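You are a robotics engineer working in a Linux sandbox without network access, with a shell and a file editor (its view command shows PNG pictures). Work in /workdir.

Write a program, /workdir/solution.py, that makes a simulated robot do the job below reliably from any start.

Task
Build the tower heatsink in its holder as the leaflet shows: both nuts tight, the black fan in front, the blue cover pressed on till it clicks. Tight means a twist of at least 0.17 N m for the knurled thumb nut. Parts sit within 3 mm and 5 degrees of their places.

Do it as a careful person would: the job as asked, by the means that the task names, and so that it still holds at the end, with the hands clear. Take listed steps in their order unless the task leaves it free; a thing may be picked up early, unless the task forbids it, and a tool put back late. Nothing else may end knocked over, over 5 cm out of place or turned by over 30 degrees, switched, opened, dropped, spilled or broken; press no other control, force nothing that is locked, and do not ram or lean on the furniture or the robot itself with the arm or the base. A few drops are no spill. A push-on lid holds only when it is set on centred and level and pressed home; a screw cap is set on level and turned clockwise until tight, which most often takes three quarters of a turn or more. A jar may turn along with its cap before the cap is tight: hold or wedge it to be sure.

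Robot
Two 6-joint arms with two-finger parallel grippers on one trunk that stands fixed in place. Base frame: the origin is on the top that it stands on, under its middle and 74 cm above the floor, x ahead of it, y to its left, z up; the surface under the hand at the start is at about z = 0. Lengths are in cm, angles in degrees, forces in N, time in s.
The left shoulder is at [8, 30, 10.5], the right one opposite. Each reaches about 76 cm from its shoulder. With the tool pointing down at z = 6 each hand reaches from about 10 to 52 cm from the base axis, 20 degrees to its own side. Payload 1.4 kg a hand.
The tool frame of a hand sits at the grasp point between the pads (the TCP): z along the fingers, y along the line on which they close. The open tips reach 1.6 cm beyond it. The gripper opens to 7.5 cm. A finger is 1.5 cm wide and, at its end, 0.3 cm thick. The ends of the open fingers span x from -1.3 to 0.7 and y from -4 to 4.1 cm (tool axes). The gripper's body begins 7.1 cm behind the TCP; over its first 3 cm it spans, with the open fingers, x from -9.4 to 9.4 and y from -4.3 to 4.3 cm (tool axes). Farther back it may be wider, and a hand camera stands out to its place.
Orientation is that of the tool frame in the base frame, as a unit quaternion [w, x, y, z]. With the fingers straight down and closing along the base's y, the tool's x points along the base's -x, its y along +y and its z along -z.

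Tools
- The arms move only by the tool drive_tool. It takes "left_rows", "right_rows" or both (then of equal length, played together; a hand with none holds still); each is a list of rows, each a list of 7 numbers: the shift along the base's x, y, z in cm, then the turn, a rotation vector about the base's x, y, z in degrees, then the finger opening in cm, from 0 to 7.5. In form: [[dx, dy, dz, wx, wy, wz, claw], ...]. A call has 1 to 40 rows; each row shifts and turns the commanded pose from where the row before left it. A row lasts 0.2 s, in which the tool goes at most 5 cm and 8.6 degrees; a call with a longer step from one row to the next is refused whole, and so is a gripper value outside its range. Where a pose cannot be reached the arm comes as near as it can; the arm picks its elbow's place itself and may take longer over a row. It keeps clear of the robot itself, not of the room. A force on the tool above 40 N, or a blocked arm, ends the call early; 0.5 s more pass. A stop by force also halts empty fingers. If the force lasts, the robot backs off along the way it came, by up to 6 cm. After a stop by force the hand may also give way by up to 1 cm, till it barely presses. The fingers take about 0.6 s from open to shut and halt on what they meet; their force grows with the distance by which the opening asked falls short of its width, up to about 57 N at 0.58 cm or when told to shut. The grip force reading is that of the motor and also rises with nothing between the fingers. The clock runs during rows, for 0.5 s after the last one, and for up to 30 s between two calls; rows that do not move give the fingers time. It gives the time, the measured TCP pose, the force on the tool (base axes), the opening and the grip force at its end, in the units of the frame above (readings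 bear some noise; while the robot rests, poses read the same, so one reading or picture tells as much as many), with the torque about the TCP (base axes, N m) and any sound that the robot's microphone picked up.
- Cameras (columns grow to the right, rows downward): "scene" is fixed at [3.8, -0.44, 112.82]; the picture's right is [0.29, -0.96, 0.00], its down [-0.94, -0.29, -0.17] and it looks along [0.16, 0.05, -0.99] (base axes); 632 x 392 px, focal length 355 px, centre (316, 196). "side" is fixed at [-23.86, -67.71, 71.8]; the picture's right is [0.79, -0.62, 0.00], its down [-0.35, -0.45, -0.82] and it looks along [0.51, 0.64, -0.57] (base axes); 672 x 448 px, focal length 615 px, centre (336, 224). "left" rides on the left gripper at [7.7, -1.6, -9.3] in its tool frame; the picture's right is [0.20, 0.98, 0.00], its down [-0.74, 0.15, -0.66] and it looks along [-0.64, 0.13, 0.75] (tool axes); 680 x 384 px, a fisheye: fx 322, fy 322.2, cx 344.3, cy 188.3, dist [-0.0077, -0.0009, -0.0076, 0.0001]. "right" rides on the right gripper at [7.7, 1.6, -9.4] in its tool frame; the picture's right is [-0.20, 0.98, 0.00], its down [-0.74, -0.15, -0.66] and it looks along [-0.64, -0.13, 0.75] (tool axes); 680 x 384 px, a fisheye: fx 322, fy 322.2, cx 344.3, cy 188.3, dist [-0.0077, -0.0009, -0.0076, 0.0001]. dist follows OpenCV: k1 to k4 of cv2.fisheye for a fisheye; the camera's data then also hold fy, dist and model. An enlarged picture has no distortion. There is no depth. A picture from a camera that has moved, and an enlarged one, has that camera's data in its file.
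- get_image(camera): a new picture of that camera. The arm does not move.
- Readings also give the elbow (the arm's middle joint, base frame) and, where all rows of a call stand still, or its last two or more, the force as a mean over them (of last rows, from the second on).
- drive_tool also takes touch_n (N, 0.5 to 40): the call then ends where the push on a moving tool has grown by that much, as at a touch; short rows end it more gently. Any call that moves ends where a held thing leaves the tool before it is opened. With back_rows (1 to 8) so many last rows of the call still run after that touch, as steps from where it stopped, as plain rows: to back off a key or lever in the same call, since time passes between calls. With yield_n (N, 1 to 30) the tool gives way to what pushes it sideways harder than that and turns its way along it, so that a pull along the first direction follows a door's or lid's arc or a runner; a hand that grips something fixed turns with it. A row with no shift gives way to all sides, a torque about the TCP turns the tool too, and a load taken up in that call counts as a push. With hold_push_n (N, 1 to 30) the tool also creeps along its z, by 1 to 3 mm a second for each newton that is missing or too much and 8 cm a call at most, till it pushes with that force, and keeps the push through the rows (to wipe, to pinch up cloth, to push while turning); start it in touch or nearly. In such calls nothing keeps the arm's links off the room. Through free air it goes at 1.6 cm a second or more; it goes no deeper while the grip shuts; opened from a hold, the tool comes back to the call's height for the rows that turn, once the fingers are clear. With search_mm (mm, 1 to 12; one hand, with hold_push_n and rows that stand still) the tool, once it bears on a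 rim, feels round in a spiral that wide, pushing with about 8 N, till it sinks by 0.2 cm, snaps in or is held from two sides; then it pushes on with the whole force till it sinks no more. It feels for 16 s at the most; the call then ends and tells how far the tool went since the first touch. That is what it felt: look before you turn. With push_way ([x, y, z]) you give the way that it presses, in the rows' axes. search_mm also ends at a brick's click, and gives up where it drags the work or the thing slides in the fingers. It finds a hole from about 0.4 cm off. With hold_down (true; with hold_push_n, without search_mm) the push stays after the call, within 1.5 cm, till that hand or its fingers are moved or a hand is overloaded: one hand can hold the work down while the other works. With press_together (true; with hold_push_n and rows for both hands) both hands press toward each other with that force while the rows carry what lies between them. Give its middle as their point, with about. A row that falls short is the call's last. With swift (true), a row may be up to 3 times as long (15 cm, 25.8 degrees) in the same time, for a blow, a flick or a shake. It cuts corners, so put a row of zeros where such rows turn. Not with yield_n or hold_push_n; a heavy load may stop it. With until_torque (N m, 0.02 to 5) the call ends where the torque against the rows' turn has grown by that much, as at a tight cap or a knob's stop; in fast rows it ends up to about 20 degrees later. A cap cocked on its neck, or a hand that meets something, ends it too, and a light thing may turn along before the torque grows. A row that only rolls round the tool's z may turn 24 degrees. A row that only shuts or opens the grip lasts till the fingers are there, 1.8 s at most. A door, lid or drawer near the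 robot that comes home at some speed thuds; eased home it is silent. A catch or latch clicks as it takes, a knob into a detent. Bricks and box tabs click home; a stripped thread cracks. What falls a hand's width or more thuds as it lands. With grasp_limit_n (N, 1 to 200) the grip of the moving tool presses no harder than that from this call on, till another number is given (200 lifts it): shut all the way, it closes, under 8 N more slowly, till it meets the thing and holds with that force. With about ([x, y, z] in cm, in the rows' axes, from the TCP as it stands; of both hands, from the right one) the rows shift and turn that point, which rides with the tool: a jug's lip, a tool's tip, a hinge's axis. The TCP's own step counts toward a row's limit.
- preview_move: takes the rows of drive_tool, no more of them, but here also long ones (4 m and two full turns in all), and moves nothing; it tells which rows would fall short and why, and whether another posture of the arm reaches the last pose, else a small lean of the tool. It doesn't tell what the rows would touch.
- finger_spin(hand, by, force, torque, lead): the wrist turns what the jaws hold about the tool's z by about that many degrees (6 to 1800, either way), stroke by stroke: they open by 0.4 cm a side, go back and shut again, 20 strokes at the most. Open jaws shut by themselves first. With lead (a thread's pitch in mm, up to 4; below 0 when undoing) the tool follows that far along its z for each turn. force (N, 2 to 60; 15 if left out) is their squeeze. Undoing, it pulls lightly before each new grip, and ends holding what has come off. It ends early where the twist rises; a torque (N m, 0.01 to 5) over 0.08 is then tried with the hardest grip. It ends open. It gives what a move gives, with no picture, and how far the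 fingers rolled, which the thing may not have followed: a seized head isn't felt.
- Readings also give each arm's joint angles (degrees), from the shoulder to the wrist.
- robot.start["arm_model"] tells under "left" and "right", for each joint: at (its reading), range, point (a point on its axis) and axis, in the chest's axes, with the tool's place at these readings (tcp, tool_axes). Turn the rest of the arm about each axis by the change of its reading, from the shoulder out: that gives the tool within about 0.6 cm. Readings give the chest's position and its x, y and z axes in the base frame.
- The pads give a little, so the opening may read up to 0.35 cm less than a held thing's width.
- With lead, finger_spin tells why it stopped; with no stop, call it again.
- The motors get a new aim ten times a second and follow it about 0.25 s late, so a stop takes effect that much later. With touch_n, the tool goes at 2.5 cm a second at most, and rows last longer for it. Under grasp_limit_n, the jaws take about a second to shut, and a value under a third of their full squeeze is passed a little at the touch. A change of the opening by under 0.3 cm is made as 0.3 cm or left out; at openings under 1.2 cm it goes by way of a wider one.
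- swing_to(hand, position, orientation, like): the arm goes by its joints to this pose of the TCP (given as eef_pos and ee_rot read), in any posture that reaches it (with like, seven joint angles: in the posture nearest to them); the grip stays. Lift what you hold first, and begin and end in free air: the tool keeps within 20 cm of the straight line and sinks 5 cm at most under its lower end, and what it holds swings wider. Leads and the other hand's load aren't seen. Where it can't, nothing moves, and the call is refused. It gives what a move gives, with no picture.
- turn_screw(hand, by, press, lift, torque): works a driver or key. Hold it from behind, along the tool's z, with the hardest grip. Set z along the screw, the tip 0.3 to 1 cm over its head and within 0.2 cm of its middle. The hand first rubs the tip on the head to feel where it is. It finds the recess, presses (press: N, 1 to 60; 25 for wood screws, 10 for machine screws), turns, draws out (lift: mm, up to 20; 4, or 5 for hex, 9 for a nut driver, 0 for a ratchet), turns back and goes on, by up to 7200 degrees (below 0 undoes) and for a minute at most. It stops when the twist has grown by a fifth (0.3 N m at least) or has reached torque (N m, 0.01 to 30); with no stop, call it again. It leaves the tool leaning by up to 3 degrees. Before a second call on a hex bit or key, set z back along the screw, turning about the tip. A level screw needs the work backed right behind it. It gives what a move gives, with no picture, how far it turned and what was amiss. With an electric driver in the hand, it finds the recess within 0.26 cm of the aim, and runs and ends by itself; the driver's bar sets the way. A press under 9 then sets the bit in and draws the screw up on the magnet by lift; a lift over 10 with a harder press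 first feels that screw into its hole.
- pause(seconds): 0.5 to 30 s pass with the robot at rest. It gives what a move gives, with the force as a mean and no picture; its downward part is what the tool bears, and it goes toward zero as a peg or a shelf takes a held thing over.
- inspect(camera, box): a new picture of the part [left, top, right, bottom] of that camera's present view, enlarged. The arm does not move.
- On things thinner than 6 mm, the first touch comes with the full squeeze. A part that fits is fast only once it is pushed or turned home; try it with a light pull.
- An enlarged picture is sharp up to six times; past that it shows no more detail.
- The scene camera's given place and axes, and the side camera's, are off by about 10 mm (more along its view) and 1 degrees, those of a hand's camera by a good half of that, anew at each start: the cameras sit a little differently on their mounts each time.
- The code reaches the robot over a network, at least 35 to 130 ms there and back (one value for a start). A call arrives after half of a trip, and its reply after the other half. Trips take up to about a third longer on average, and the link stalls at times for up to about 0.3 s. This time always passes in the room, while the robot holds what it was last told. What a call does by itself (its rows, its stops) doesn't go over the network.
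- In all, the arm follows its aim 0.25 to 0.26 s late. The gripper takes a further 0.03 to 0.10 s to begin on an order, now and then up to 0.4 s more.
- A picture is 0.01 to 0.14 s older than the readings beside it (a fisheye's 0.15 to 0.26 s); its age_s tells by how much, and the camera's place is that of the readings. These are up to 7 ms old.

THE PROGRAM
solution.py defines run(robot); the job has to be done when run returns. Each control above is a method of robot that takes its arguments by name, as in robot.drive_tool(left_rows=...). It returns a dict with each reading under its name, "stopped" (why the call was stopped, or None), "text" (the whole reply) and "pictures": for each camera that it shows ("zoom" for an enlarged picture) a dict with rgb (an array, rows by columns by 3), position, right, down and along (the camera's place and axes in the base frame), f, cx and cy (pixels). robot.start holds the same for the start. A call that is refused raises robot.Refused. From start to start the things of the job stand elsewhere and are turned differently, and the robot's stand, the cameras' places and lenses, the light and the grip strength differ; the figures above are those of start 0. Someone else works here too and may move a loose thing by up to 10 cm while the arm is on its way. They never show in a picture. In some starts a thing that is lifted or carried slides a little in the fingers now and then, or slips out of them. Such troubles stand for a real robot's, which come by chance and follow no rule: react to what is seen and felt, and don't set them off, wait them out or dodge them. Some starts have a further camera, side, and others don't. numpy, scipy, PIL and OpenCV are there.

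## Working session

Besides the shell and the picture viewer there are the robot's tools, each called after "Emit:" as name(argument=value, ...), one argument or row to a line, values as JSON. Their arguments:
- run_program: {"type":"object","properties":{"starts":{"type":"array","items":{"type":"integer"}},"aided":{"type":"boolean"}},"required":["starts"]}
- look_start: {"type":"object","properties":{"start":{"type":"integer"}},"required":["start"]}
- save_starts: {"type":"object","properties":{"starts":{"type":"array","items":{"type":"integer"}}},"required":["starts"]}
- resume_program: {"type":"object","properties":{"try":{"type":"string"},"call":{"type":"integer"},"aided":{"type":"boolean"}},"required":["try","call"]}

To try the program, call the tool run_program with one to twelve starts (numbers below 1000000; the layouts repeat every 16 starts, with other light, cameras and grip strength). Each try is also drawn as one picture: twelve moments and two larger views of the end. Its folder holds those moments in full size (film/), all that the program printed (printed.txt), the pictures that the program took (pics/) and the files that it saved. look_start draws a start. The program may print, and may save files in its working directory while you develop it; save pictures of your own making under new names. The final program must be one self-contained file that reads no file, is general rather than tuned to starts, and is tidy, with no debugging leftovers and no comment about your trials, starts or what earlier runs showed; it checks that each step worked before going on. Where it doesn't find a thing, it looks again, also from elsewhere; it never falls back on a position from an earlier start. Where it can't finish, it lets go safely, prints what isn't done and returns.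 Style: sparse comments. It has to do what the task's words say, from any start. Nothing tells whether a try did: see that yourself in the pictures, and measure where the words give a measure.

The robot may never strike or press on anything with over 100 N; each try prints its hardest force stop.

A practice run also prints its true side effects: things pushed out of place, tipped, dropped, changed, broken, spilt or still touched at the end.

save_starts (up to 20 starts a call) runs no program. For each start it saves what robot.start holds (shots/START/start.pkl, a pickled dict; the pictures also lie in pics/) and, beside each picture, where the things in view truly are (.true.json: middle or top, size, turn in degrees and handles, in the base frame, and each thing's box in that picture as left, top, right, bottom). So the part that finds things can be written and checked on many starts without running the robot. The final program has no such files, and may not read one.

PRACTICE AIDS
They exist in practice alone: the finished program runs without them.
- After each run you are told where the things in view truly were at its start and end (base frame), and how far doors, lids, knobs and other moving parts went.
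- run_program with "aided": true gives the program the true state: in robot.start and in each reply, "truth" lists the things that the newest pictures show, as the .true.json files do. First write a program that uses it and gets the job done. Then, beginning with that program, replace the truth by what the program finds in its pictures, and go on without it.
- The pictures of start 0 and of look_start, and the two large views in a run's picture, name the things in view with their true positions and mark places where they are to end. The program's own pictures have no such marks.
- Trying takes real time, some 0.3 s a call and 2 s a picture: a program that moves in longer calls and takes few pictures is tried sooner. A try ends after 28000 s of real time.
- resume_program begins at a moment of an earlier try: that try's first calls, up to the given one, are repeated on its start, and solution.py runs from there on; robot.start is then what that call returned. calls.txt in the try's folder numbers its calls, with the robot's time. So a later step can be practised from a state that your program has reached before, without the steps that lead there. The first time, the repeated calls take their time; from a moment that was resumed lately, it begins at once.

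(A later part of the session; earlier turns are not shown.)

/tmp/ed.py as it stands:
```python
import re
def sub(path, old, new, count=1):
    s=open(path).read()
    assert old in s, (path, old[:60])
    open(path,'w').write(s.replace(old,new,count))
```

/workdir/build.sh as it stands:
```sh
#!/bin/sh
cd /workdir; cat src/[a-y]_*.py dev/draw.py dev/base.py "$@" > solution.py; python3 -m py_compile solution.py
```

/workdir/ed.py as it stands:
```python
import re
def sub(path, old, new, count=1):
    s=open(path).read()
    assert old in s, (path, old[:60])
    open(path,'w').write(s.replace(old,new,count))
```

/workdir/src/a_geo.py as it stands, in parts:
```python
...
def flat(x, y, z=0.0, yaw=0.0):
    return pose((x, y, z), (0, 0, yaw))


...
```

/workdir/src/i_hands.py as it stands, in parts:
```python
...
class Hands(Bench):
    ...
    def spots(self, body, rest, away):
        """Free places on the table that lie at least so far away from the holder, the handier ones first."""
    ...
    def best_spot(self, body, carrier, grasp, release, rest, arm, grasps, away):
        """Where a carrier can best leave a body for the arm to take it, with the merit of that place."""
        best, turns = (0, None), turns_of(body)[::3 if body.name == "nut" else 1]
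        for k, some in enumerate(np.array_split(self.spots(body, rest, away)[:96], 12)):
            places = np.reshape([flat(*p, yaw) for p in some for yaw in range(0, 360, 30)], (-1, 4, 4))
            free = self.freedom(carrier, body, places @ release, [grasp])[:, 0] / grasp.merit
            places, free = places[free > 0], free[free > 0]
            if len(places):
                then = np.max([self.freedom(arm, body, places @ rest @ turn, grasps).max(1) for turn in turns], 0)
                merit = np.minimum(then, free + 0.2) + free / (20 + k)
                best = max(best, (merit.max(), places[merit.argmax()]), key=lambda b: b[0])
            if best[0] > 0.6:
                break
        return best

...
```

```bash
cd /workdir; cat src/j_steps.py; cat d10.py; cat dd.sh
```

```text
# ---------------------------------------------------------------- the steps of the leaflet

BAR_Z, NUT_Z, THREAD_START, STUD_TOP, PIPE_TOP, LEAD = 2.2, 3.0, 3.45, PLATE + STUD_H, PLATE + 0.5 + PIPE_H, 0.08
PACKS_TOP, COVER_H, SNUG, TIGHT = COMB_TOP + 4 * PACK_H, 1.4, 0.14, 0.27
PIPE_PLACES = (PITCH, 0, -PITCH)
BUILDING = {
    "base": leaning((0, 0, 0.5), -90, (25, 20), 5.2, 5.9, 3.4 * Z),
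    "pipe": leaning((0.6, 0, 5), 0, (45, 40, 50), 2 * (LEG_Y + PIPE_R), OPEN, -3 * X)
    + [Grasp((PIPE_R - 0.54 * np.cos(np.radians(pitch)), 0, 6), 0, pitch, 2 * (LEG_Y + PIPE_R), OPEN, -3 * X, 0.3)
       for pitch in (50, 55, 60)],
    "bar": leaning((3.9, 0, 0.2), 0, (0,), 2.8, 4.6, 2.6 * Z),
    "pack": leaning((0, -0.8, 0.9), 90, (25, 20, 30, 35), 5.2, 7, 2.2 * Z),
    "black fan": leaning((-0.6, 0.7, 5.6), 90, (45, 40, 50, 55), 2.51, 4.4, 3.5 * Z),
    "white fan": leaning((-0.6, -0.7, 5.6), -90, (50, 40, 45, 55), 2.51, 4.4, 3.5 * Z),
    "cover": leaning((0, 0.4, 0.35), 90, (30, 35, 25), 4.8, 6.6, 2.2 * Z),
}


class Job(Hands):
    def place(self, x, z, yaw=0.0):
        return self.holder.T @ flat(x, 0, z, yaw)

    def region(self, x, y, z):
        return carry(self.holder.T, lattice(x, y, z, 2))

    def over(self, name, x, z, yaw=0.0):
        """A place that is reckoned from where a built part was last seen."""
        T = [b for b in self.built[1:] if b.name == name][-1].T
        return flat(*T[:2, 3], 0, yaw_of(T)) @ flat(x, 0, z, yaw)

    def on_pipes(self, z):
        """The middle of the pipes' tips, at a height."""
        tips = np.array([carry(b.T, (0, 0, PIPE_H)) - x * self.holder.T[:3, 0]
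                         for b, x in zip([b for b in self.built[1:] if b.name == "pipe"], PIPE_PLACES)])
        return flat(*(tips.min(0) + tips.max(0))[:2] / 2, z, yaw_of(self.holder.T))

    def next_one(self, name):
        if not self.named(name):
            return self.find(name)
        if name == "pipe":
            return min(self.named(name), key=lambda b: b.T[0, 3])
        return min(self.named(name), key=lambda b: norm(b.T[:2, 3] - self.holder.T[:2, 3]))

    def make_room(self, arm, tools):
        """Moves fans away that stand where the hand has to work."""
        balls = arm.balls(arm.solve(tools)[0], 5.0)
        for fan in self.named("black fan") + self.named("white fan"):
            for _ in range(3):
                if fan.gaps(*balls).min() < 0.8:
                    self.relay(fan, self.right, BUILDING[fan.name], away=22)

    def install(self, name, arm, insert, seat, height, grasps=None):
        """Fetches a part and has insert bring it down to its seat from that height, as often as it takes."""
        grasps, body, reason = grasps or BUILDING[name], self.next_one(name), "it doesn't sit in its place"
        rooms = [arm.solve([raised(seat, z) @ g.T for z in (0, height)])[1].min() for g in grasps]
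        grasps = [g for g, room in zip(grasps, rooms) if room >= min(max(rooms), 7) or name == "nut"]
        for _ in range(8):
            try:
                for hand in self.arms:
                    if hand.held and (hand is not arm or hand.grasp not in grasps):
                        self.set_down(hand, *hand.held.home)
                if body in self.things:
                    if seat[2, 3] < COMB_TOP:
                        self.make_room(arm, [seat @ flat(0, 0, z, yaw) @ g.T for g in grasps for z in (0, height)
                                             for yaw in np.linspace(*g.span, 6)])
                    self.fetch(body, arm, grasps)
                    keep(self, 'held%d' % len(self.built))
                if arm.held:
                    insert(arm, seat)
                    self.let_go(arm)
                if self.confirm(arm, body, seat):
                    body.expect(seat, spread(PLAY[name]))
                    self.built.append(body)
                    return
            except Trouble as trouble:
                note('TROUBLE', trouble)
                reason = trouble
                if isinstance(trouble, Dropped):
                    self.after_slip(seat)
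        raise Lost(reason)

    def after_slip(self, seat):
        (arm,) = [a for a in self.arms if a.held]
        body = self.let_go(arm)
        note('slipped at', body.T[:3, 3])
        if not self.in_line(body.T, seat, 4):
            self.add(body.name, body)
            if body.name == "pipe" and self.in_line(body.T, body.home[1]):
                body.expect(body.home[1], SEEN_FROM_AFAR)
            else:
                self.find_again(body)

    def confirm(self, arm, body, seat):
        """Tells whether a part that was let go is in its seat; if not, it is taken or looked for again."""
        if "fan" in body.name and self.seated(arm.other, body, seat):
            return True
        for again in (False, True):
            if again:
                arm.go(self.back_off(arm, seat @ arm.grasp.before), 1)
            if self.seated(arm, body, seat):
                return True
        unseen = body.score < 0.35
        if unseen:
            body.expect(seat)
        if body.name == "nut":
            body.expect(flat(*body.T[:3, 3], yaw_of(self.holder.T) + np.mean(arm.grasp.span)))
        arm.go(body.T @ arm.grasp.before)
        if not self.take(arm, body, arm.grasp):
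            self.find_again(self.add(body.name, body))
        elif unseen and body.name != "nut":
            self.lower(arm, seat)
            self.let_go(arm)
            return True
        return False

    @staticmethod
    def in_line(A, B, within=2):
        return norm(A[:2, 3] - B[:2, 3]) < within

    def hover(self, arm, T):
        if self.in_line(arm.load, T) and arm.load[2, 3] < T[2, 3] + 1:
            arm.line(T @ inv(arm.grip), 0.4)
        else:
            arm.go(T @ inv(arm.grip), 0.3)

    def put(self, arm, goal, mouth, focus):
        self.hover(arm, raised(goal(), mouth + 1.1))
        self.feed(arm, goal, mouth, focus)

    def set_base(self, arm, T):
        focus = self.region((-6, 6), (-3, 3), (1, 4))
        self.hover(arm, raised(T, 5.2))
        self.align(arm, lambda: T, 5.2, focus, 0.2)
        self.feed(arm, lambda: T, 0.42, focus)
        self.lower(arm, T)

    def set_pipe(self, arm, T):
        self.put(arm, lambda: T, COMB_TOP - PLATE - 0.8, self.region((-2, 2), (-4, 4), (2, 9)))
        self.lower(arm, T)

    def set_bar(self, arm, T):
        if not self.in_line(arm.load, T) or arm.load[2, 3] > PIPE_TOP:
            # The wrist can't hold the bar level above the pipes, so its front end leads.
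            for lean in range(17, 30, 3):
                top = T @ pose((3.9, 0, 12.6 + 0.16 * lean), (0, -lean, 0)) @ pose((-3.9, 0, 0))
                if arm.solve(top @ inv(arm.grip))[1][0] > 6:
                    break
            self.hover(arm, top)
            self.align(arm, lambda: top, 0, self.region((-5.5, 5.5), (-3, 3), (12, 15)), 0.2)
        arm.line(raised(T, 4) @ inv(arm.grip), touch_n=12)
        self.feed(arm, lambda: self.over("base", 0, BAR_Z), STUD_TOP - BAR_Z, self.region((-5.5, 5.5), (-2, 2), (2, 5)))
        self.lower(arm, T)

    def stroke_span(self, arm, stud, grasp):
        """The longest span of yaws through which the hand can turn a nut on a stud."""
        yaws, free = np.arange(-60, 190, 2.0), True
        for z in (0, 1.8):
            q, room = arm.solve([stud @ flat(0, 0, z, yaw) @ grasp.T for yaw in yaws])
            spare = [b for b in self.built + self.things if b.name in ("base", "bar", "black fan", "white fan")]
            free &= (room > 1.5) & (arm.clearance(q, 3.0, spare, other=False) > 0.25)
        runs = np.flatnonzero(np.diff(np.r_[0, free, 0])).reshape(-1, 2) - [0, 1]
        return max(yaws[runs], key=np.ptp, default=np.zeros(2))

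    def install_nut(self, x, pitches):
        grasps, stud = leaning((0, 0, 0.38), 0, pitches, 2 * NUT_R, 3.4, 2.2 * Z), self.place(x, NUT_Z)
        for grasp in grasps:
            grasp.span = self.stroke_span(self.right, stud, grasp)
        note('spans', *[g.span for g in grasps])
        widest = max(np.ptp(g.span) for g in grasps)
        if widest < 16:
            raise Lost("the hand has no room to turn the nut")
        self.install("nut", self.right, self.set_nut, stud, 1.2, [g for g in grasps if np.ptp(g.span) > 0.8 * widest])

    def set_nut(self, arm, T):
        x, (low, high) = (inv(self.holder.T) @ T)[0, 3], arm.grasp.span
        turned, slides, rows, idle = 0, 0, int((high - low) / 7.5) + 1, [0.05]

        def start():
            return self.over("bar", x, THREAD_START, high - 4)

        def stroke(yaws):
            z = max(THREAD_START - LEAD * turned / 360, NUT_Z)
            return arm.solve([self.over("bar", x, z, yaw) @ inv(arm.grip) for yaw in yaws], arm.q)[0]

        def yaw_now():
            return wrap(yaw_of(inv(self.holder.T) @ arm.load) - high) + high

        def new_grip():
            back = stroke(np.linspace(yaw_now(), high, rows + 1)[1:])
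            arm.follow(np.vstack([arm.aim, back]), [3.0] * (rows + 1))
            arm.aim = arm.aim + 0.25 * (arm.q - arm.aim)
            return back[[-1, -1]], [3.0, 0.0]

        if not self.in_line(arm.load, T, 0.6) or arm.load[2, 3] > THREAD_START + 0.15:
            self.put(arm, start, STUD_TOP - THREAD_START, self.region((x - 1.5, x + 1.5), (-1.5, 1.5), (3, 5.5)))
            arm.line(raised(start(), -0.1) @ inv(arm.grip), 0.15)
        snug = arm.follow(stroke(np.linspace(yaw_now(), low, 2 * rows + 1)[1:]), until_torque=SNUG)
        arm.grip = arm.first_grip = inv(arm.grasp.T)
        while turned < 3600:
            q, claws = new_grip()
            if snug:
                arm.follow(q, claws)
                peak = 0
                for yaw in np.arange(high - 3, low - 1, -3):
                    arm.follow(stroke([yaw]))
                    peak = max(peak, arm.torque[2] - np.median(idle))
                    note('tighten', turned, yaw, yaw_now(), arm.torque, np.median(idle), arm.opening, truly(self, arm.held)[:40])
                    if peak > TIGHT and turned > 1500:
                        return
                # At the limit of their grip the fingers slide round the nut.
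                snug, slides = peak > SNUG, slides + 1 if peak > 0.7 * TIGHT else 0
                if slides >= 3:
                    return
            else:
                q = np.vstack([q, stroke(np.linspace(high, low, rows + 1)[1:])])
                snug = arm.follow(q, claws + [0.0] * rows, until_torque=SNUG) or arm.torque[2] > np.median(idle) + SNUG
                idle += [] if snug else [arm.torque[2]]
                note('stroke', turned, yaw_now(), arm.torque, arm.force, arm.opening, truly(self, arm.held)[:40])
            turned += high - low
        self.let_go(arm)
        raise Lost("the nut doesn't get tight")

    def set_pack(self, arm, T):
        focus = self.region((-3, 3), (-4.2, 4.2), (11, 16.5))
        self.put(arm, lambda: self.on_pipes(T[2, 3]), PIPE_TOP - T[2, 3], focus)
        self.lower(arm, T)

    def set_fan(self, arm, T):
        side = np.sign((inv(self.holder.T) @ T)[0, 3])
        focus = self.region((side, side * 5.2), (-4.5, 4.5), (11, 21))

        def at(out, y, z, tilt=0.0):
            T = self.over("pack", 0, PACKS_TOP) @ pose((side * (FAN_X + out), y, z), (-tilt, 0, 0))
            return T @ flat(0, 0, 0, 90 + 90 * side)

        self.hover(arm, at(0, 0, 1.8))
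        self.check_grip(arm, arm.look())
        self.bring_watcher(arm, self.place(side * 2, 15)[:3, 3])
        # One rail dips beside the packs and is drawn against them, so that the other one clears them.
        for out in (0.12, 0.18, 0.06, 0.12, 0.25, 0.0):
            arm.line(at(out, 0.25, 1.1, 4) @ inv(arm.grip), 0.4)
            self.watch(arm, focus)
            arm.alight(at(out, 0.25, 0.6, 4))
            for way in ((out, 0.25, -0.08, 4), (out - 0.05, -0.45, -0.15, 4), (out - 0.05, -0.45, -0.75, 3)):
                arm.line(at(*way) @ inv(arm.grip), 0.15)
                note('hook', gap(arm.load, at(0, 0, 0)), arm.force, arm.torque)
            if arm.load[2, 3] < PACKS_TOP - 0.5:
                break
        else:
            raise Trouble(f"the {arm.held.name} doesn't go into its grooves")
        arm.line(at(0, -0.05, -1.5) @ inv(arm.grip), 0.2)
        self.lower(arm, at(0, -0.05, -5.3), beyond=0)
        note('fan in', self.watch(arm, self.region((side, side * 5.2), (-4.5, 4.5), (7, 16))), gap(arm.load, T), truly(self, arm.held))

    def set_cover(self, arm, T):
        focus, arm.snapped = self.region((-3, 3), (-4.2, 4.2), (11, 16)), False
        self.put(arm, lambda: self.on_pipes(PACKS_TOP), PIPE_TOP - PACKS_TOP, focus)
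        arm.line(self.on_pipes(T[2, 3]) @ inv(arm.grip), 0.15)

    def press_cover(self):
        arm = self.right
        T = self.on_pipes(PACKS_TOP) @ Grasp((0, 0, COVER_H), 45, 18, 0, 0, Z).T
        arm.go(raised(T, 3), 0.5)
        arm.jaws(0)
        for _ in range(3):
            arm.settle(raised(T, 0.7))
            for depth in np.arange(-0.3, 4, 0.3):
                if arm.line(raised(T, -depth), 0.15) or arm.snapped:
                    break
                note('press', depth, gap(arm.T, T), arm.force)
            arm.line(raised(T, 3), 0.5)
            if arm.snapped:
                return
        raise Lost("the cover doesn't click")

    def prepare(self):
        self.survey()
        note([(b.name, b.T[:2, 3], round(yaw_of(b.T))) for b in self.things + self.built])
        for arm in self.arms:
            self.park(arm.other)
            self.calibrate(arm)
        for name in CARRYING:
            while len(self.named(name)) < KINDS[name].count:
                self.find(name)

    def steps(self):
        left, right, place = self.left, self.right, self.place
        yield "finding the parts", self.prepare
        yield "the base", lambda: self.install("base", left, self.set_base, place(0, PLATE), 5.2)
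        for x in PIPE_PLACES:
            yield "the pipes", lambda x=x: self.install("pipe", left, self.set_pipe, place(x, PLATE + 0.5), 4.3)
        yield "the clamp bar", lambda: self.install("bar", right, self.set_bar, place(0, BAR_Z), 4)
        yield "the front nut", lambda: self.install_nut(-STUD_X, (-30, -25, -20))
        yield "the back nut", lambda: self.install_nut(STUD_X, (0, -3, -6, 3, 6))
        for z in np.arange(COMB_TOP, PACKS_TOP - 1, PACK_H):
            yield "the fin packs", lambda z=z: self.install("pack", right, self.set_pack, place(0, z), PIPE_TOP + 1.1 - z)
        yield "the white fan", lambda: self.install("white fan", right, self.set_fan, place(FAN_X, COMB_TOP, 180), 9.8)
        yield "the black fan", lambda: self.install("black fan", right, self.set_fan, place(-FAN_X, COMB_TOP), 9.8)
        yield "the cover", lambda: self.install("cover", right, self.set_cover, place(0, PACKS_TOP + 0.15), 2)
        yield "pressing the cover on", self.press_cover

    def clear_away(self, arm):
        """Frees a hand and takes it away from the work."""
        if arm.held and not self.in_line(arm.load, self.holder.T, 6):
            self.set_down(arm, *arm.held.home)
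        elif arm.held:
            arm.line(raised(arm.T, -arm.load[2, 3]), 0.3, touch_n=6)
            self.let_go(arm)
        self.park(arm)

    def build(self):
        steps = list(self.steps())
        for k, (_, step) in enumerate(steps):
            if k < getattr(self, 'first', 0): continue  # dev
            try:
                step()
            except (Lost, Trouble, self.robot.Refused) as reason:
                print(f"Stopped: {reason}. Not done:", ", ".join(dict.fromkeys(name for name, _ in steps[k:])))
                note('GAVE UP', reason)
                break
            self.first = k + 1  # dev
            keep(self, 'step%02d' % k)
        else:
            print("The heatsink is built.")
        for arm in self.arms[::-1]:
            try:
                self.clear_away(arm)
            except (Trouble, self.robot.Refused) as reason:
                print(f"The {arm.side} hand isn't clear: {reason}")


def run(robot):
    SPY[0] = robot = Spy(robot)  # dev
    Job(robot).build()
exec(open('/workdir/dry.py').read().split('if __name__')[0])
import sys,traceback
def fall(k,name,i):
    OUT.clear(); j=Dry(Rob()); rng=j.rng=np.random.default_rng(k); j.H,j.parts,j.leaf=layout(k%16); j.prepare(); t=time.time()
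    b=j.named(name)[0]; kind=RESTS[name][i]; p0=b.T[:2,3].copy()
    for _ in range(500):
        p=p0+(j.H-p0)*rng.random()+rng.normal(size=2)*5
        b.expect(flat(*p,0,rng.uniform(0,360))@kind.rest); b.kind=kind
        if min(c.gaps(carry(b.T,b.shape.skin)[None],np.zeros(len(b.shape.skin))).min() for c in j.obstacles() if c not in(b,j.top))>1: break
    arm=j.left if name in('base','pipe') else j.right; j.doing=name
    gs=BUILDING.get(name) or leaning((0,0,.38),0,(0,),2*NUT_R,3.4,2.2*Z)
    at='%s %d at %s'%(name,i,p)
    try: j.fetch(b,arm,gs); res='ok'
    except (Trouble,Lost) as e: res='FAIL %s'%e
    print(k,at,res,'cpu %.0f'%(time.time()-t),[' '.join(o.split()[2:5]) if o.startswith('relay') else o for o in OUT if not o.startswith('rrt')],flush=True)
if __name__=='__main__':
  for name,i,ks in eval(sys.argv[1]):
    for k in ks: fall(k,name,i)
#!/bin/sh
# dd.sh A B : two dry runs in parallel
cd /workdir; export OMP_NUM_THREADS=1 OPENBLAS_NUM_THREADS=1
python3 dry.py "$1" > /tmp/a.txt 2>&1 & python3 dry.py "$2" > /tmp/b.txt 2>&1; wait; cat /tmp/a.txt /tmp/b.txt | sed 's/Not done.*//; s/The heatsink is built./ok/' | awk '/^==/{printf "\n%s",$0;next} /^   cpu/{printf "%s",$0;next} {printf "\n%s",$0}'
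```

```bash
cd /workdir; cat > /tmp/e.py <<'EOF'
exec(open('/workdir/ed.py').read())
sub('src/i_hands.py','''        for k, some in enumerate(np.array_split(self.spots(body, rest, away)[:96], 12)):
            places = np.reshape([flat(*p, yaw) for p in some for yaw in range(0, 360, 30)], (-1, 4, 4))
''','''        spots = self.spots(body, rest, away)[:96]
        for k in range(0, len(spots), 8):
            places = np.array([flat(*p, yaw) for p in spots[k:k + 8] for yaw in range(0, 360, 30)])
''')
sub('src/i_hands.py','free / (20 + k)','free / (20 + k / 8)')
EOF
python3 /tmp/e.py; ./build.sh dev/t.py; cat dry.py; export OMP_NUM_THREADS=1 OPENBLAS_NUM_THREADS=1
(timeout 550 python3 d10.py "[('pipe',0,range(8))]" > /tmp/a.txt 2>&1 &  timeout 550 python3 d10.py "[('base',1,range(3)),('bar',1,range(3)),('bar',2,range(2)),('nut',1,range(3)),('nut',2,range(2)),('base',2,range(2))]" > /tmp/b.txt 2>&1; wait); cut -c1-250 /tmp/a.txt /tmp/b.txt
```

```text
exec(open('/workdir/off.py').read())
import json
LAY=pickle.load(open('/workdir/layouts.pkl','rb'))
START=pickle.load(open('/workdir/shots/0/start.pkl','rb'))
class Rob:
    start=START; Refused=KeyError
NM={'copper base block':'base','clamp bar':'bar','fin pack':'pack','slide-on fan':'fan','knurled thumb nut':'nut','top cover':'cover'}
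OUT=[]; VERB=False
def note(*a):
    if a[0] in('TROUBLE','GAVE UP','rrt','relay','spans','watchers') or VERB: OUT.append(' '.join('%.2f'%x if isinstance(x,(float,np.floating)) else str(x) for x in a))
G['note']=note; G['keep']=G['snap']=lambda *a:None; G['truly']=lambda *a:''
def follow(s,q,claws=None,**o):
    q=np.array(q); j=s.job; T=s.chain.forward(np.vstack([s.aim,q]))[0]; d=gap(T[1:],T[:-1])
    if norm(d[:,:3]).max()>5 or norm(d[:,3:]).max()>8.6: OUT.append('ROW TOO LONG %.1f %.1f'%(norm(d[:,:3]).max(),norm(d[:,3:]).max()))
    if s.chain.room(q).min()<0: OUT.append('LIMIT %s %.1f'%(j.doing,s.chain.room(q).min()))
    P=np.vstack([s.between(a,b,.5) for a,b in zip([s.aim,*q],q)]); j.rows+=len(q)+4
    caller=[f.function for f in __import__('inspect').stack()[1:5]]
    free='travel' in caller
    held=s.held
    if not free: s.held=None
    c=s.clearance(P,None if claws is None else 3.0,spare=[] if free else [j.top,held,j.target]+[j.holder]*(j.doing=='base')+[b for b in j.built[1:] if b.name in('base','bar')]); s.held=held
    if c.min()<0.15:
        s.held=held if free else None
        OUT.append('TIGHT %s %s %.2f %s'%(j.doing,'/'.join(caller[:3]),c.min(),[(n,float(d),k) for n,d,k,*_ in why(s,P[c.argmin()]) if d<.3 and k<-2][:3])); s.held=held
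    s.q=s.aim=q[-1]
def jaws(s,o,**k): s.claw=o; s.opening=o if o else s.job.width
Arm.follow=follow; Arm.jaws=jaws
class Dry(Job):
    rows=0; doing=''; target=None; width=0
    def prepare(s):
        for a in s.arms: a.job=s; a.q=a.aim=PARKED; a.errors[:6]=s.rng.normal(size=6)*[1,.7,.7,2,2,2]; a.errors[9:11]=s.rng.normal(size=2)*.8
        H=s.H; s.holder=Body(SHAPES['holder'],flat(*H,0,0)); s.holder.name='holder'; s.built.append(s.holder)
        back=flat(H[0],0)
        s.walls += [Body(make_block(x, (-90, 90), z), back) for x, z in (((34.5, 60), (0, 90)), ((19, 60), (39, 90)))]
        s.add('rack',Body(SHAPES['rack'],flat(H[0]+7.4,H[1]+29)))
        for x in (-4,0,4): s.add('pipe',Body(SHAPES['pipe'],flat(H[0]+7.4+x,H[1]+29,.7)))
        for y in (54,-49): s.add('carton',Body(SHAPES['carton'],flat(H[0]+11,H[1]+y)))
        s.add('leaflet',Body(SHAPES['leaflet'],flat(H[0]+s.leaf[0],H[1]+s.leaf[1])))
        for n,T in s.parts: s.add(n,Body(KINDS[n].shape,T))
    def study(s,*a): return True
    def check_grip(s,*a): pass
    def examine(s,*a): pass
    def sight(s,*a): return 1
    watch=sight
    def seated(s,*a): return True
    def take(s,arm,body,g):
        s.width=g.width; s.target=body; return Job.take(s,arm,body,g)
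    def install(s,name,*a):
        s.doing=name; return Job.install(s,name,*a)
    def press_cover(s):
        s.right.snapped=True; s.target=s.built[-1]; Job.press_cover(s)
Arm.look=lambda s:None
_f=Arm.follow
def f2(s,q,claws=None,**o):
    _f(s,q,claws,**o)
    if o.get('until_torque') or claws is not None or s.job.doing=='nut': s.torque=np.array([0,0,1.]) if claws is None or len(claws)==len(q) and claws[-2] else np.zeros(3)
    return 'stop' if o.get('until_torque') else None
Arm.follow=f2
def layout(k):
    th=LAY[k%16]; H=np.array([32,-5.5]) if [t for t in th if 'pipe' in t['name']][0]['centre'][1]>21 else np.array([37,-10.5])
    parts=[]; fans=['black fan','white fan']
    for t in th:
        n=NM.get(t['name'])
        if n: parts.append((fans.pop(0) if n=='fan' else n,flat(*t['centre'][:2],0,t['yaw']-90)))
    lf=[t for t in th if 'leaflet' in t['name']]
    leaf=(lf[0]['centre'][0]-9.6-H[0],lf[0]['centre'][1]-H[1]) if lf else {0:(16.6,2.3),2:(16.9,6.5),4:(16.2,4.1),5:(15.1,16.3)}.get(k%16,(15,1))
    return H,parts,leaf
def scramble(k,rng):
    H,parts,leaf=layout(k); out=[]
    fixed=[Body(SHAPES['holder'],flat(*H)),Body(SHAPES['rack'],flat(H[0]+7.4,H[1]+29)),Body(SHAPES['leaflet'],flat(H[0]+leaf[0],H[1]+leaf[1])),Body(make_robot_stand(),np.eye(4))]+[Body(SHAPES['carton'],flat(H[0]+11,H[1]+y)) for y in (54,-49)]
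    for i,(n,_) in enumerate(parts):
        for _ in range(999):
            H2,p2,_=layout(rng.integers(16))
            if H2[0]!=H[0]: continue
            T=[T for m,T in p2 if m==n]; T=T[rng.integers(len(T))]; T=flat(*(T[:2,3]+rng.normal(size=2)*1.5),0,rng.uniform(0,360))
            b=Body(KINDS[n].shape,T)
            if all(c.shape.distance(carry(inv(c.T)@T,b.shape.skin),3).min()>1.5 for c in fixed) and not(T[0,3]>H[0]+leaf[0]-2 and abs(T[1,3]-H[1]-leaf[1])<24): break
        fixed.append(b); out.append((n,T))
    return H,out,leaf
def dry(k):
    OUT.clear(); j=Dry(Rob()); j.rng=np.random.default_rng(k); j.H,j.parts,j.leaf=layout(k) if k<100 else scramble(k,j.rng); t=time.time()
    print('==',k,end=' '); j.build(); return j,time.time()-t
if __name__=='__main__':
    pat=os.environ.get('PAT','TROUBLE|GAVE|TIGHT|LIMIT|ROW')
    for k in eval(sys.argv[1]):
        j,t=dry(k); import re
        print('   cpu %.0f rows %d relays %s spans %s'%(t,j.rows,[o.split()[1] for o in OUT if o.startswith('relay')],[int(max(np.ptp(eval('[%s]'%','.join(x.split()))) for x in re.findall(r'\[(.*?)\]',o))) for o in OUT if o.startswith('spans')]))
        print('     rrt',[o[4:] for o in OUT if o.startswith('rrt') and o!='rrt 0 2.20'])
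        for o in list(dict.fromkeys(o for o in OUT if re.match(pat,o)))[:8]: print('    ',o[:170])
        sys.stdout.flush()
0 pipe 0 at [27.27  6.32] ok cpu 1 []
1 pipe 0 at [30.36  4.01] ok cpu 1 []
2 pipe 0 at [26.52 13.42] ok cpu 1 ['left 0.28 0']
3 pipe 0 at [33.47  4.65] ok cpu 3 ['left 0.35 0']
4 pipe 0 at [29.35  8.65] ok cpu 7 ['right 0.32 0']
5 pipe 0 at [31.09 11.89] ok cpu 3 ['left 0.15 0']
6 pipe 0 at [37.81  7.44] ok cpu 4 ['left 0.35 0']
7 pipe 0 at [33.73  7.36] ok cpu 6 ['left 0.35 0']
0 base 1 at [27.37 15.66] ok cpu 5 ['left 0.51 0']
1 base 1 at [58.57 15.12] FAIL no hand can take the base cpu 0 []
2 base 1 at [28.89 17.47] ok cpu 3 ['left 0.95 0']
0 bar 1 at [42.16  3.82] ok cpu 20 ['left 1.05 1', 'left 1.05 1', 'left 0.01 0', 'right 0.73 0']
1 bar 1 at [19.17 16.25] ok cpu 3 ['left 1.05 0']
2 bar 1 at [47.78 31.58] FAIL no hand can take the bar cpu 0 []
0 bar 2 at [42.16  3.82] ok cpu 9 ['left 1.05 1', 'right 0.03 0', 'right 0.73 0']
1 bar 2 at [19.17 16.25] ok cpu 7 ['left 0.88 0']
0 nut 1 at [21.93 -2.02] ok cpu 2 ['right 0.66 0']
1 nut 1 at [32.43 -0.09] ok cpu 3 ['left 1.05 0']
2 nut 1 at [22.08  5.77] ok cpu 3 ['left 1.05 0']
0 nut 2 at [21.93 -2.02] ok cpu 11 ['left 1.05 1', 'left 1.05 0']
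1 nut 2 at [32.43 -0.09] ok cpu 11 ['left 1.05 1', 'left 1.05 0']
0 base 2 at [27.37 15.66] ok cpu 5 ['left 0.58 0']
1 base 2 at [58.57 15.12] FAIL no hand can take the base cpu 0 []
```

```bash
cd /workdir; ./dd.sh "[8,9,10]" "[11,12,13]"
```

```text
== 8 ok   cpu 57 rows 3195 relays ['bar', 'nut', 'white', 'black'] spans [50, 56]
     rrt ['1 2.20', '5 2.20', '1 2.20', '1 2.20', '1 2.20', '1 2.20', '5 2.20', '3 2.20', '2 2.20', '1 2.20']
== 9 ok   cpu 52 rows 3299 relays ['black', 'bar', 'pack', 'white', 'cover'] spans [50, 68]
     rrt ['1 2.20', '3 2.20', '5 2.20', '1 2.20', '1 2.20', '1 2.20']
     TIGHT nut f2/line/let_go 0.14 [('pipe', 0.14, -248)]
== 10 ok   cpu 51 rows 3157 relays ['pack', 'pack', 'white', 'black'] spans [54, 42]
     rrt ['9 2.20', '3 2.20', '5 2.20', '3 2.20', '8 2.20', '11 2.20', '9 2.20', '8 2.20']
== 11 ok   cpu 53 rows 3344 relays ['bar', 'pack', 'white', 'black', 'cover'] spans [52, 56]
     rrt ['3 2.20', '5 2.20', '1 2.20', '1 2.20', '1 2.20']
== 12 ok   cpu 50 rows 3089 relays ['bar', 'white', 'black', 'cover'] spans [50, 56]
     rrt ['3 2.20', '6 2.20', '3 2.20', '1 2.20', '1 2.20', '1 2.20', '5 2.20', '1 2.20', '1 2.20']
== 13 ok   cpu 48 rows 3205 relays ['bar', 'white', 'black', 'cover'] spans [54, 56]
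     rrt ['3 2.20', '5 2.20', '3 2.20', '1 2.20', '1 2.20', '1 2.20', '1 2.20', '6 2.20']
```

Emit:
run_program(
  starts=[8,9,10,11,12,13],
  aided=true,
)

```text
start 8: the program ran to its end; ended at 1802 s after 915 calls; force stops 0; side effects: none; picture: runs/041_start8/film.png
truly, at the start (base frame, cm): copper base block middle [24.1, 18.0, 1.6], turned -114.0 degrees; looped heat pipe middle [40.6, 18.5, 7.0], turned -90.0 degrees; looped heat pipe middle [44.4, 18.5, 7.0], turned -90.0 degrees; looped heat pipe middle [48.4, 18.5, 7.0], turned -90.0 degrees; clamp bar middle [46.6, 28.1, 0.9], turned -85.0 degrees; fin pack middle [22.0, -28.4, 1.0], turned 88.0 degrees; fin pack middle [19.3, -12.2, 1.0], turned -75.0 degrees; fin pack middle [35.7, -25.9, 1.0], turned 80.0 degrees; fin pack middle [34.5, -38.5, 1.0], turned -155.0 degrees; slide-on fan middle [43.7, -26.7, 4.2], turned -76.0 degrees; slide-on fan middle [50.7, -39.4, 4.2], turned -101.0 degrees; knurled thumb nut middle [25.3, 1.3, 0.7], turned -65.0 degrees; knurled thumb nut middle [41.1, -0.3, 0.7], turned -12.0 degrees; top cover middle [41.5, 6.7, 0.7], turned -140.0 degrees; carton middle [48.0, 43.5, 4.5], turned 0.0 degrees; tower heatsink leaflet middle [61.8, -9.8, 13.3], turned -91.0 degrees
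truly, at the end (base frame, cm): copper base block middle [37.0, -10.5, 2.4], turned -91.0 degrees; looped heat pipe middle [38.5, -10.5, 7.6], turned -90.0 degrees; looped heat pipe middle [37.0, -10.5, 7.6], turned -90.0 degrees; looped heat pipe middle [35.5, -10.5, 7.6], turned -90.0 degrees; clamp bar middle [37.0, -10.5, 3.1], turned 90.0 degrees; fin pack middle [37.0, -10.5, 9.8], turned 90.0 degrees; fin pack middle [37.0, -10.5, 7.8], turned -90.0 degrees; fin pack middle [37.0, -10.5, 5.8], turned 90.0 degrees; fin pack middle [37.0, -10.5, 11.8], turned -90.0 degrees; slide-on fan middle [33.7, -10.5, 8.9], turned -90.0 degrees; slide-on fan middle [40.3, -10.5, 8.9], turned 90.0 degrees; knurled thumb nut middle [41.2, -10.6, 3.7], turned -60.0 degrees; knurled thumb nut middle [32.8, -10.5, 3.7], turned -73.0 degrees; top cover middle [37.0, -10.5, 13.5], turned -90.0 degrees; carton middle [48.0, -59.5, 4.5], turned 0.0 degrees; carton middle [48.0, 43.5, 4.5], turned 0.0 degrees
The heatsink is built.

start 9: the program ran to its end; ended at 1650 s after 845 calls; force stops 0; side effects: none; picture: runs/041_start9/film.png
truly, at the start (base frame, cm): copper base block middle [27.1, 18.7, 1.6], turned 75.0 degrees; looped heat pipe middle [40.6, 18.5, 7.0], turned -90.0 degrees; looped heat pipe middle [44.4, 18.5, 7.0], turned -90.0 degrees; looped heat pipe middle [48.4, 18.5, 7.0], turned -90.0 degrees; clamp bar middle [15.1, -8.2, 0.9], turned 147.0 degrees; fin pack middle [19.9, -20.7, 1.0], turned -85.0 degrees; fin pack middle [21.7, -37.4, 1.0], turned -6.0 degrees; fin pack middle [30.2, -25.3, 1.0], turned 20.0 degrees; fin pack middle [33.2, -35.9, 1.0], turned -107.0 degrees; slide-on fan middle [48.4, -18.9, 4.2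], turned -104.0 degrees; slide-on fan middle [44.7, -31.8, 4.2], turned -33.0 degrees; knurled thumb nut middle [25.5, 1.0, 0.7], turned 124.0 degrees; knurled thumb nut middle [32.6, 1.4, 0.7], turned -85.0 degrees; top cover middle [46.5, 3.9, 0.7], turned -63.0 degrees; carton middle [48.0, 43.5, 4.5], turned 0.0 degrees; carton middle [48.0, -59.5, 4.5], turned 0.0 degrees
truly, at the end (base frame, cm): copper base block middle [37.0, -10.5, 2.4], turned 90.0 degrees; looped heat pipe middle [35.5, -10.5, 7.6], turned -90.0 degrees; clamp bar middle [37.0, -10.5, 3.1], turned 89.0 degrees; fin pack middle [37.0, -10.5, 7.8], turned -90.0 degrees; fin pack middle [37.0, -10.5, 11.8], turned 90.0 degrees; fin pack middle [37.0, -10.5, 5.8], turned 90.0 degrees; fin pack middle [37.0, -10.5, 9.8], turned 90.0 degrees; slide-on fan middle [33.7, -10.5, 8.9], turned -90.0 degrees; slide-on fan middle [40.3, -10.4, 8.9], turned 90.0 degrees; knurled thumb nut middle [41.2, -10.5, 3.7], turned 122.0 degrees; knurled thumb nut middle [32.8, -10.5, 3.7], turned -106.0 degrees; top cover middle [37.0, -10.5, 13.5], turned -90.0 degrees; carton middle [48.0, -59.5, 4.5], turned 0.0 degrees; carton middle [48.0, 43.5, 4.5], turned 0.0 degrees
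The heatsink is built.

start 10: the program ran to its end; ended at 1718 s after 864 calls; force stops 0; side effects: none; picture: runs/041_start10/film.png
truly, at the start (base frame, cm): copper base block middle [22.4, -11.0, 1.6], turned -38.0 degrees; looped heat pipe middle [40.6, 18.5, 7.0], turned -90.0 degrees; looped heat pipe middle [44.4, 18.5, 7.0], turned -90.0 degrees; looped heat pipe middle [48.4, 18.5, 7.0], turned -90.0 degrees; clamp bar middle [13.3, 0.4, 0.9], turned -178.0 degrees; fin pack middle [20.4, -24.6, 1.0], turned 170.0 degrees; fin pack middle [23.8, -35.3, 1.0], turned -1.0 degrees; fin pack middle [55.1, -37.8, 1.0], turned 106.0 degrees; fin pack middle [36.2, -43.7, 1.0], turned -71.0 degrees; slide-on fan middle [42.8, -25.7, 4.2], turned 176.0 degrees; slide-on fan middle [46.6, -37.7, 4.2], turned -108.0 degrees; knurled thumb nut middle [20.4, -0.1, 0.7], turned -86.0 degrees; knurled thumb nut middle [40.6, 2.3, 0.7], turned 70.0 degrees; top cover middle [48.3, -1.9, 0.7], turned -78.0 degrees; carton middle [48.0, 43.5, 4.5], turned 0.0 degrees; tower heatsink leaflet middle [62.6, -9.0, 13.3], turned -90.0 degrees
truly, at the end (base frame, cm): copper base block middle [37.0, -10.5, 2.4], turned -90.0 degrees; looped heat pipe middle [38.5, -10.5, 7.6], turned -90.0 degrees; looped heat pipe middle [37.0, -10.5, 7.6], turned -90.0 degrees; looped heat pipe middle [35.5, -10.5, 7.6], turned -90.0 degrees; clamp bar middle [37.0, -10.4, 3.1], turned 90.0 degrees; fin pack middle [37.0, -10.4, 5.8], turned -90.0 degrees; fin pack middle [37.0, -10.4, 7.8], turned 90.0 degrees; fin pack middle [37.0, -10.4, 9.8], turned -90.0 degrees; fin pack middle [37.0, -10.4, 11.8], turned 90.0 degrees; slide-on fan middle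 [33.7, -10.4, 8.9], turned -90.0 degrees; slide-on fan middle [40.3, -10.5, 8.9], turned 90.0 degrees; knurled thumb nut middle [41.2, -10.5, 3.7], turned -80.0 degrees; knurled thumb nut middle [32.8, -10.5, 3.7], turned 71.0 degrees; top cover middle [37.0, -10.5, 13.5], turned -90.0 degrees; carton middle [48.0, -59.5, 4.5], turned 0.0 degrees; carton middle [48.0, 43.5, 4.5], turned 0.0 degrees
The heatsink is built.

start 11: the program ran to its end; ended at 1740 s after 881 calls; force stops 0; side effects: none; picture: runs/041_start11/film.png
truly, at the start (base frame, cm): copper base block middle [26.8, 19.5, 1.6], turned -121.0 degrees; looped heat pipe middle [40.6, 18.5, 7.0], turned -90.0 degrees; looped heat pipe middle [44.4, 18.5, 7.0], turned -90.0 degrees; looped heat pipe middle [48.4, 18.5, 7.0], turned -90.0 degrees; clamp bar middle [58.4, 25.6, 0.9], turned 130.0 degrees; fin pack middle [16.9, -27.7, 1.0], turned 17.0 degrees; fin pack middle [20.5, -6.6, 1.0], turned 42.0 degrees; fin pack middle [29.0, -24.7, 1.0], turned 92.0 degrees; fin pack middle [30.6, -39.0, 1.0], turned -97.0 degrees; slide-on fan middle [43.7, -24.0, 4.2], turned -88.0 degrees; slide-on fan middle [51.8, -36.5, 4.2], turned 3.0 degrees; knurled thumb nut middle [17.6, 1.2, 0.7], turned -97.0 degrees; knurled thumb nut middle [29.6, 3.2, 0.7], turned 108.0 degrees; top cover middle [42.1, 4.1, 0.7], turned -116.0 degrees; carton middle [48.0, 43.5, 4.5], turned 0.0 degrees; tower heatsink leaflet middle [61.2, -6.0, 13.3], turned -92.0 degrees
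truly, at the end (base frame, cm): copper base block middle [37.0, -10.5, 2.4], turned 90.0 degrees; looped heat pipe middle [38.5, -10.5, 7.6], turned -90.0 degrees; looped heat pipe middle [37.0, -10.5, 7.6], turned -90.0 degrees; looped heat pipe middle [35.5, -10.5, 7.6], turned -90.0 degrees; clamp bar middle [37.0, -10.5, 3.1], turned -90.0 degrees; fin pack middle [37.0, -10.5, 9.8], turned 90.0 degrees; fin pack middle [37.0, -10.5, 7.8], turned 90.0 degrees; fin pack middle [37.0, -10.5, 5.8], turned 90.0 degrees; fin pack middle [37.0, -10.5, 11.8], turned 90.0 degrees; slide-on fan middle [33.6, -10.5, 8.9], turned -90.0 degrees; slide-on fan middle [40.3, -10.6, 8.9], turned 90.0 degrees; knurled thumb nut middle [41.2, -10.5, 3.7], turned -90.0 degrees; knurled thumb nut middle [32.8, -10.5, 3.7], turned 95.0 degrees; top cover middle [37.0, -10.5, 13.5], turned -90.0 degrees; carton middle [48.0, -59.5, 4.5], turned 0.0 degrees; carton middle [48.0, 43.5, 4.5], turned 0.0 degrees
The heatsink is built.

start 12: the program ran to its end; ended at 1628 s after 807 calls; force stops 0; side effects: none; picture: runs/041_start12/film.png
truly, at the start (base frame, cm): copper base block middle [22.4, -8.2, 1.6], turned -16.0 degrees; looped heat pipe middle [40.6, 18.5, 7.0], turned -90.0 degrees; looped heat pipe middle [44.4, 18.5, 7.0], turned -90.0 degrees; looped heat pipe middle [48.4, 18.5, 7.0], turned -90.0 degrees; clamp bar middle [23.4, 13.6, 0.9], turned -64.0 degrees; fin pack middle [20.1, -21.6, 1.0], turned 2.0 degrees; fin pack middle [26.3, -41.6, 1.0], turned 58.0 degrees; fin pack middle [34.5, -24.6, 1.0], turned 163.0 degrees; fin pack middle [37.5, -35.2, 1.0], turned 45.0 degrees; slide-on fan middle [46.4, -23.9, 4.2], turned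 -92.0 degrees; slide-on fan middle [49.1, -43.9, 4.2], turned -70.0 degrees; knurled thumb nut middle [33.8, 9.8, 0.7], turned -94.0 degrees; knurled thumb nut middle [29.6, 2.9, 0.7], turned -101.0 degrees; top cover middle [43.8, 2.5, 0.7], turned -105.0 degrees; carton middle [48.0, 43.5, 4.5], turned 0.0 degrees; tower heatsink leaflet middle [60.7, -10.0, 13.3], turned -89.0 degrees
truly, at the end (base frame, cm): copper base block middle [37.0, -10.5, 2.4], turned -91.0 degrees; looped heat pipe middle [38.5, -10.5, 7.6], turned -90.0 degrees; clamp bar middle [37.1, -10.5, 3.1], turned -91.0 degrees; fin pack middle [37.0, -10.5, 7.8], turned 90.0 degrees; fin pack middle [37.0, -10.5, 11.8], turned 90.0 degrees; fin pack middle [37.0, -10.5, 5.8], turned -90.0 degrees; fin pack middle [37.0, -10.5, 9.8], turned 90.0 degrees; slide-on fan middle [33.7, -10.5, 8.9], turned -90.0 degrees; slide-on fan middle [40.3, -10.5, 8.9], turned 90.0 degrees; knurled thumb nut middle [41.2, -10.6, 3.7], turned 121.0 degrees; knurled thumb nut middle [32.8, -10.4, 3.7], turned -121.0 degrees; top cover middle [37.0, -10.5, 13.5], turned -90.0 degrees; carton middle [48.0, -59.5, 4.5], turned 0.0 degrees; carton middle [48.0, 43.5, 4.5], turned 0.0 degrees
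The heatsink is built.

start 13: the program ran to its end; ended at 1537 s after 735 calls; force stops 0; side effects: none; picture: runs/041_start13/film.png
truly, at the start (base frame, cm): copper base block middle [13.0, 6.9, 1.6], turned 51.0 degrees; looped heat pipe middle [40.6, 18.5, 7.0], turned -90.0 degrees; looped heat pipe middle [44.4, 18.5, 7.0], turned -90.0 degrees; looped heat pipe middle [48.4, 18.5, 7.0], turned -90.0 degrees; clamp bar middle [19.8, 26.7, 0.9], turned -16.0 degrees; fin pack middle [38.7, -36.6, 1.0], turned 166.0 degrees; fin pack middle [19.7, -14.0, 1.0], turned 95.0 degrees; fin pack middle [31.8, -23.5, 1.0], turned -38.0 degrees; fin pack middle [20.2, -31.5, 1.0], turned -119.0 degrees; slide-on fan middle [45.9, -26.0, 4.2], turned -105.0 degrees; slide-on fan middle [52.5, -41.8, 4.2], turned 122.0 degrees; knurled thumb nut middle [16.1, -0.6, 0.7], turned -104.0 degrees; knurled thumb nut middle [28.8, 5.8, 0.7], turned -100.0 degrees; top cover middle [41.7, 2.5, 0.7], turned -97.0 degrees; carton middle [48.0, 43.5, 4.5], turned 0.0 degrees; tower heatsink leaflet middle [62.0, -11.7, 13.3], turned -90.0 degrees
truly, at the end (base frame, cm): copper base block middle [37.0, -10.5, 2.4], turned 89.0 degrees; looped heat pipe middle [38.5, -10.5, 7.6], turned -90.0 degrees; looped heat pipe middle [37.0, -10.5, 7.6], turned -90.0 degrees; looped heat pipe middle [35.5, -10.5, 7.6], turned -90.0 degrees; clamp bar middle [37.0, -10.5, 3.1], turned 89.0 degrees; fin pack middle [37.0, -10.5, 9.8], turned -90.0 degrees; fin pack middle [37.0, -10.5, 7.8], turned 90.0 degrees; fin pack middle [37.0, -10.5, 5.8], turned 90.0 degrees; fin pack middle [37.0, -10.5, 11.8], turned -90.0 degrees; slide-on fan middle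 [33.6, -10.5, 8.9], turned -90.0 degrees; slide-on fan middle [40.3, -10.5, 8.9], turned 90.0 degrees; knurled thumb nut middle [41.2, -10.6, 3.7], turned -103.0 degrees; knurled thumb nut middle [32.8, -10.4, 3.7], turned -120.0 degrees; top cover middle [37.0, -10.5, 13.5], turned -90.0 degrees; carton middle [48.0, 43.5, 4.5], turned 0.0 degrees
The heatsink is built.
```

```bash
cd /workdir; cat lg.sh; ls runs/041_start8; for s in 8 9 10 11 12 13; do echo "== $s"; W=200 ./lg.sh "TROUBLE|STOP|slipped|SLID|find|examine|GAVE|relay" 30 041_start$s; done
```

```text
#!/bin/sh
# lg.sh PATTERN [N] [RUN]
cd /workdir; R=$(ls -d runs/${3:-}* | tail -1); grep -E "^[0-9]+ +($1)" $R/log.txt | tail -${2:-60} | sed 's/  */ /g; s/\[ /[/g; s/ \]/]/g; s/\b0\./\./g' | cut -c1-${W:-150}
calls.txt
ck_held1.pkl
ck_held10.pkl
ck_held11.pkl
ck_held12.pkl
ck_held13.pkl
ck_held14.pkl
ck_held2.pkl
ck_held3.pkl
ck_held4.pkl
ck_held5.pkl
ck_held6.pkl
ck_held7.pkl
ck_held8.pkl
ck_held9.pkl
ck_step00.pkl
ck_step01.pkl
ck_step02.pkl
ck_step03.pkl
ck_step04.pkl
ck_step05.pkl
ck_step06.pkl
ck_step07.pkl
ck_step08.pkl
ck_step09.pkl
ck_step10.pkl
ck_step11.pkl
ck_step12.pkl
ck_step13.pkl
ck_step14.pkl
ck_step15.pkl
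dbg
film
film.png
log.txt
moves.txt
pics
printed.txt
solution.py
== 8
181 relay bar left 1.05 0 [15.36 .55 .] [-. -. -150.] True 0 20
239 STOP stopped in row 7 (right hand): the held thing left the tool; the commanded pose is now the measured one
239 TROUBLE the nut slipped out of the fingers
241 slipped at [41.81 -.85 3.12]
248 find nut
256 find nut
258 find nut
260 find nut
262 find nut
264 find nut
267 find nut
269 find nut
271 find nut (np.float64(.8587408561330697), array([41.68, -.97]))
275 examine nut 0:.89 0:.85 2:.77 2:.77 2:.77 2:.77 2:.77 2:.77
631 relay white fan right .49 0 [22.18 .55 .] [. . 120.] False -90 30
762 relay black fan right .78 0 [19.45 .55 .] [. . 60.] True -90 10
== 9
163 relay black fan right 1.03 0 [15.36 7.09 .] [. . .] True 90 20
180 relay bar right 1.05 0 [18.09 -6. .] [. . .] True 0 20
597 relay pack right .95 0 [19.45 -6. .] [-. -. -120.] True 90 0
729 SLID
775 SLID
785 relay cover left 1.05 0 [19.45 -2.73 .] [. . 120.] True 90 20
== 10
60 SLID
104 SLID
497 relay pack right .89 0 [20.82 .55 .] [. . .] True 90 -10
542 relay pack right .76 0 [20.82 .55 .] [. . .] True 90 10
616 relay black fan right 1.05 0 [19.45 3.82 .] [. . .] True 90 20
632 relay white fan right .75 0 [14. -9.27 .] [-. -. -120.] True 90 20
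697 SLID
728 SLID
743 TROUBLE the white fan sticks on its way down
763 SLID
773 SLID
== 11
160 relay bar left 1.05 0 [23.55 13.64 .] [. . .] True 0 20
514 relay pack right .26 0 [20.82 -6. .] [. . 30.] False 90 -20
781 TROUBLE the black fan doesn't go into its grooves
824 relay cover left 1.05 0 [22.18 .55 .] [. . 120.] True 90 20
== 12
91 SLID
130 SLID
164 SLID
182 relay bar left 1.05 0 [19.45 -2.73 .] [. . .] True 0 20
556 relay white fan right 1.05 0 [20.82 -2.73 .] [. . 120.] True -90 20
753 relay cover left 1.05 0 [20.82 -2.73 .] [. . 120.] True 90 20
== 13
163 relay bar left 1.05 0 [19.45 10.36 .] [. . .] True 0 20
601 relay white fan right .35 0 [23.55 -9.27 .] [. . 60.] True 90 25
681 relay cover left 1.05 0 [22.18 -2.73 .] [. . 120.] True 90 20
```

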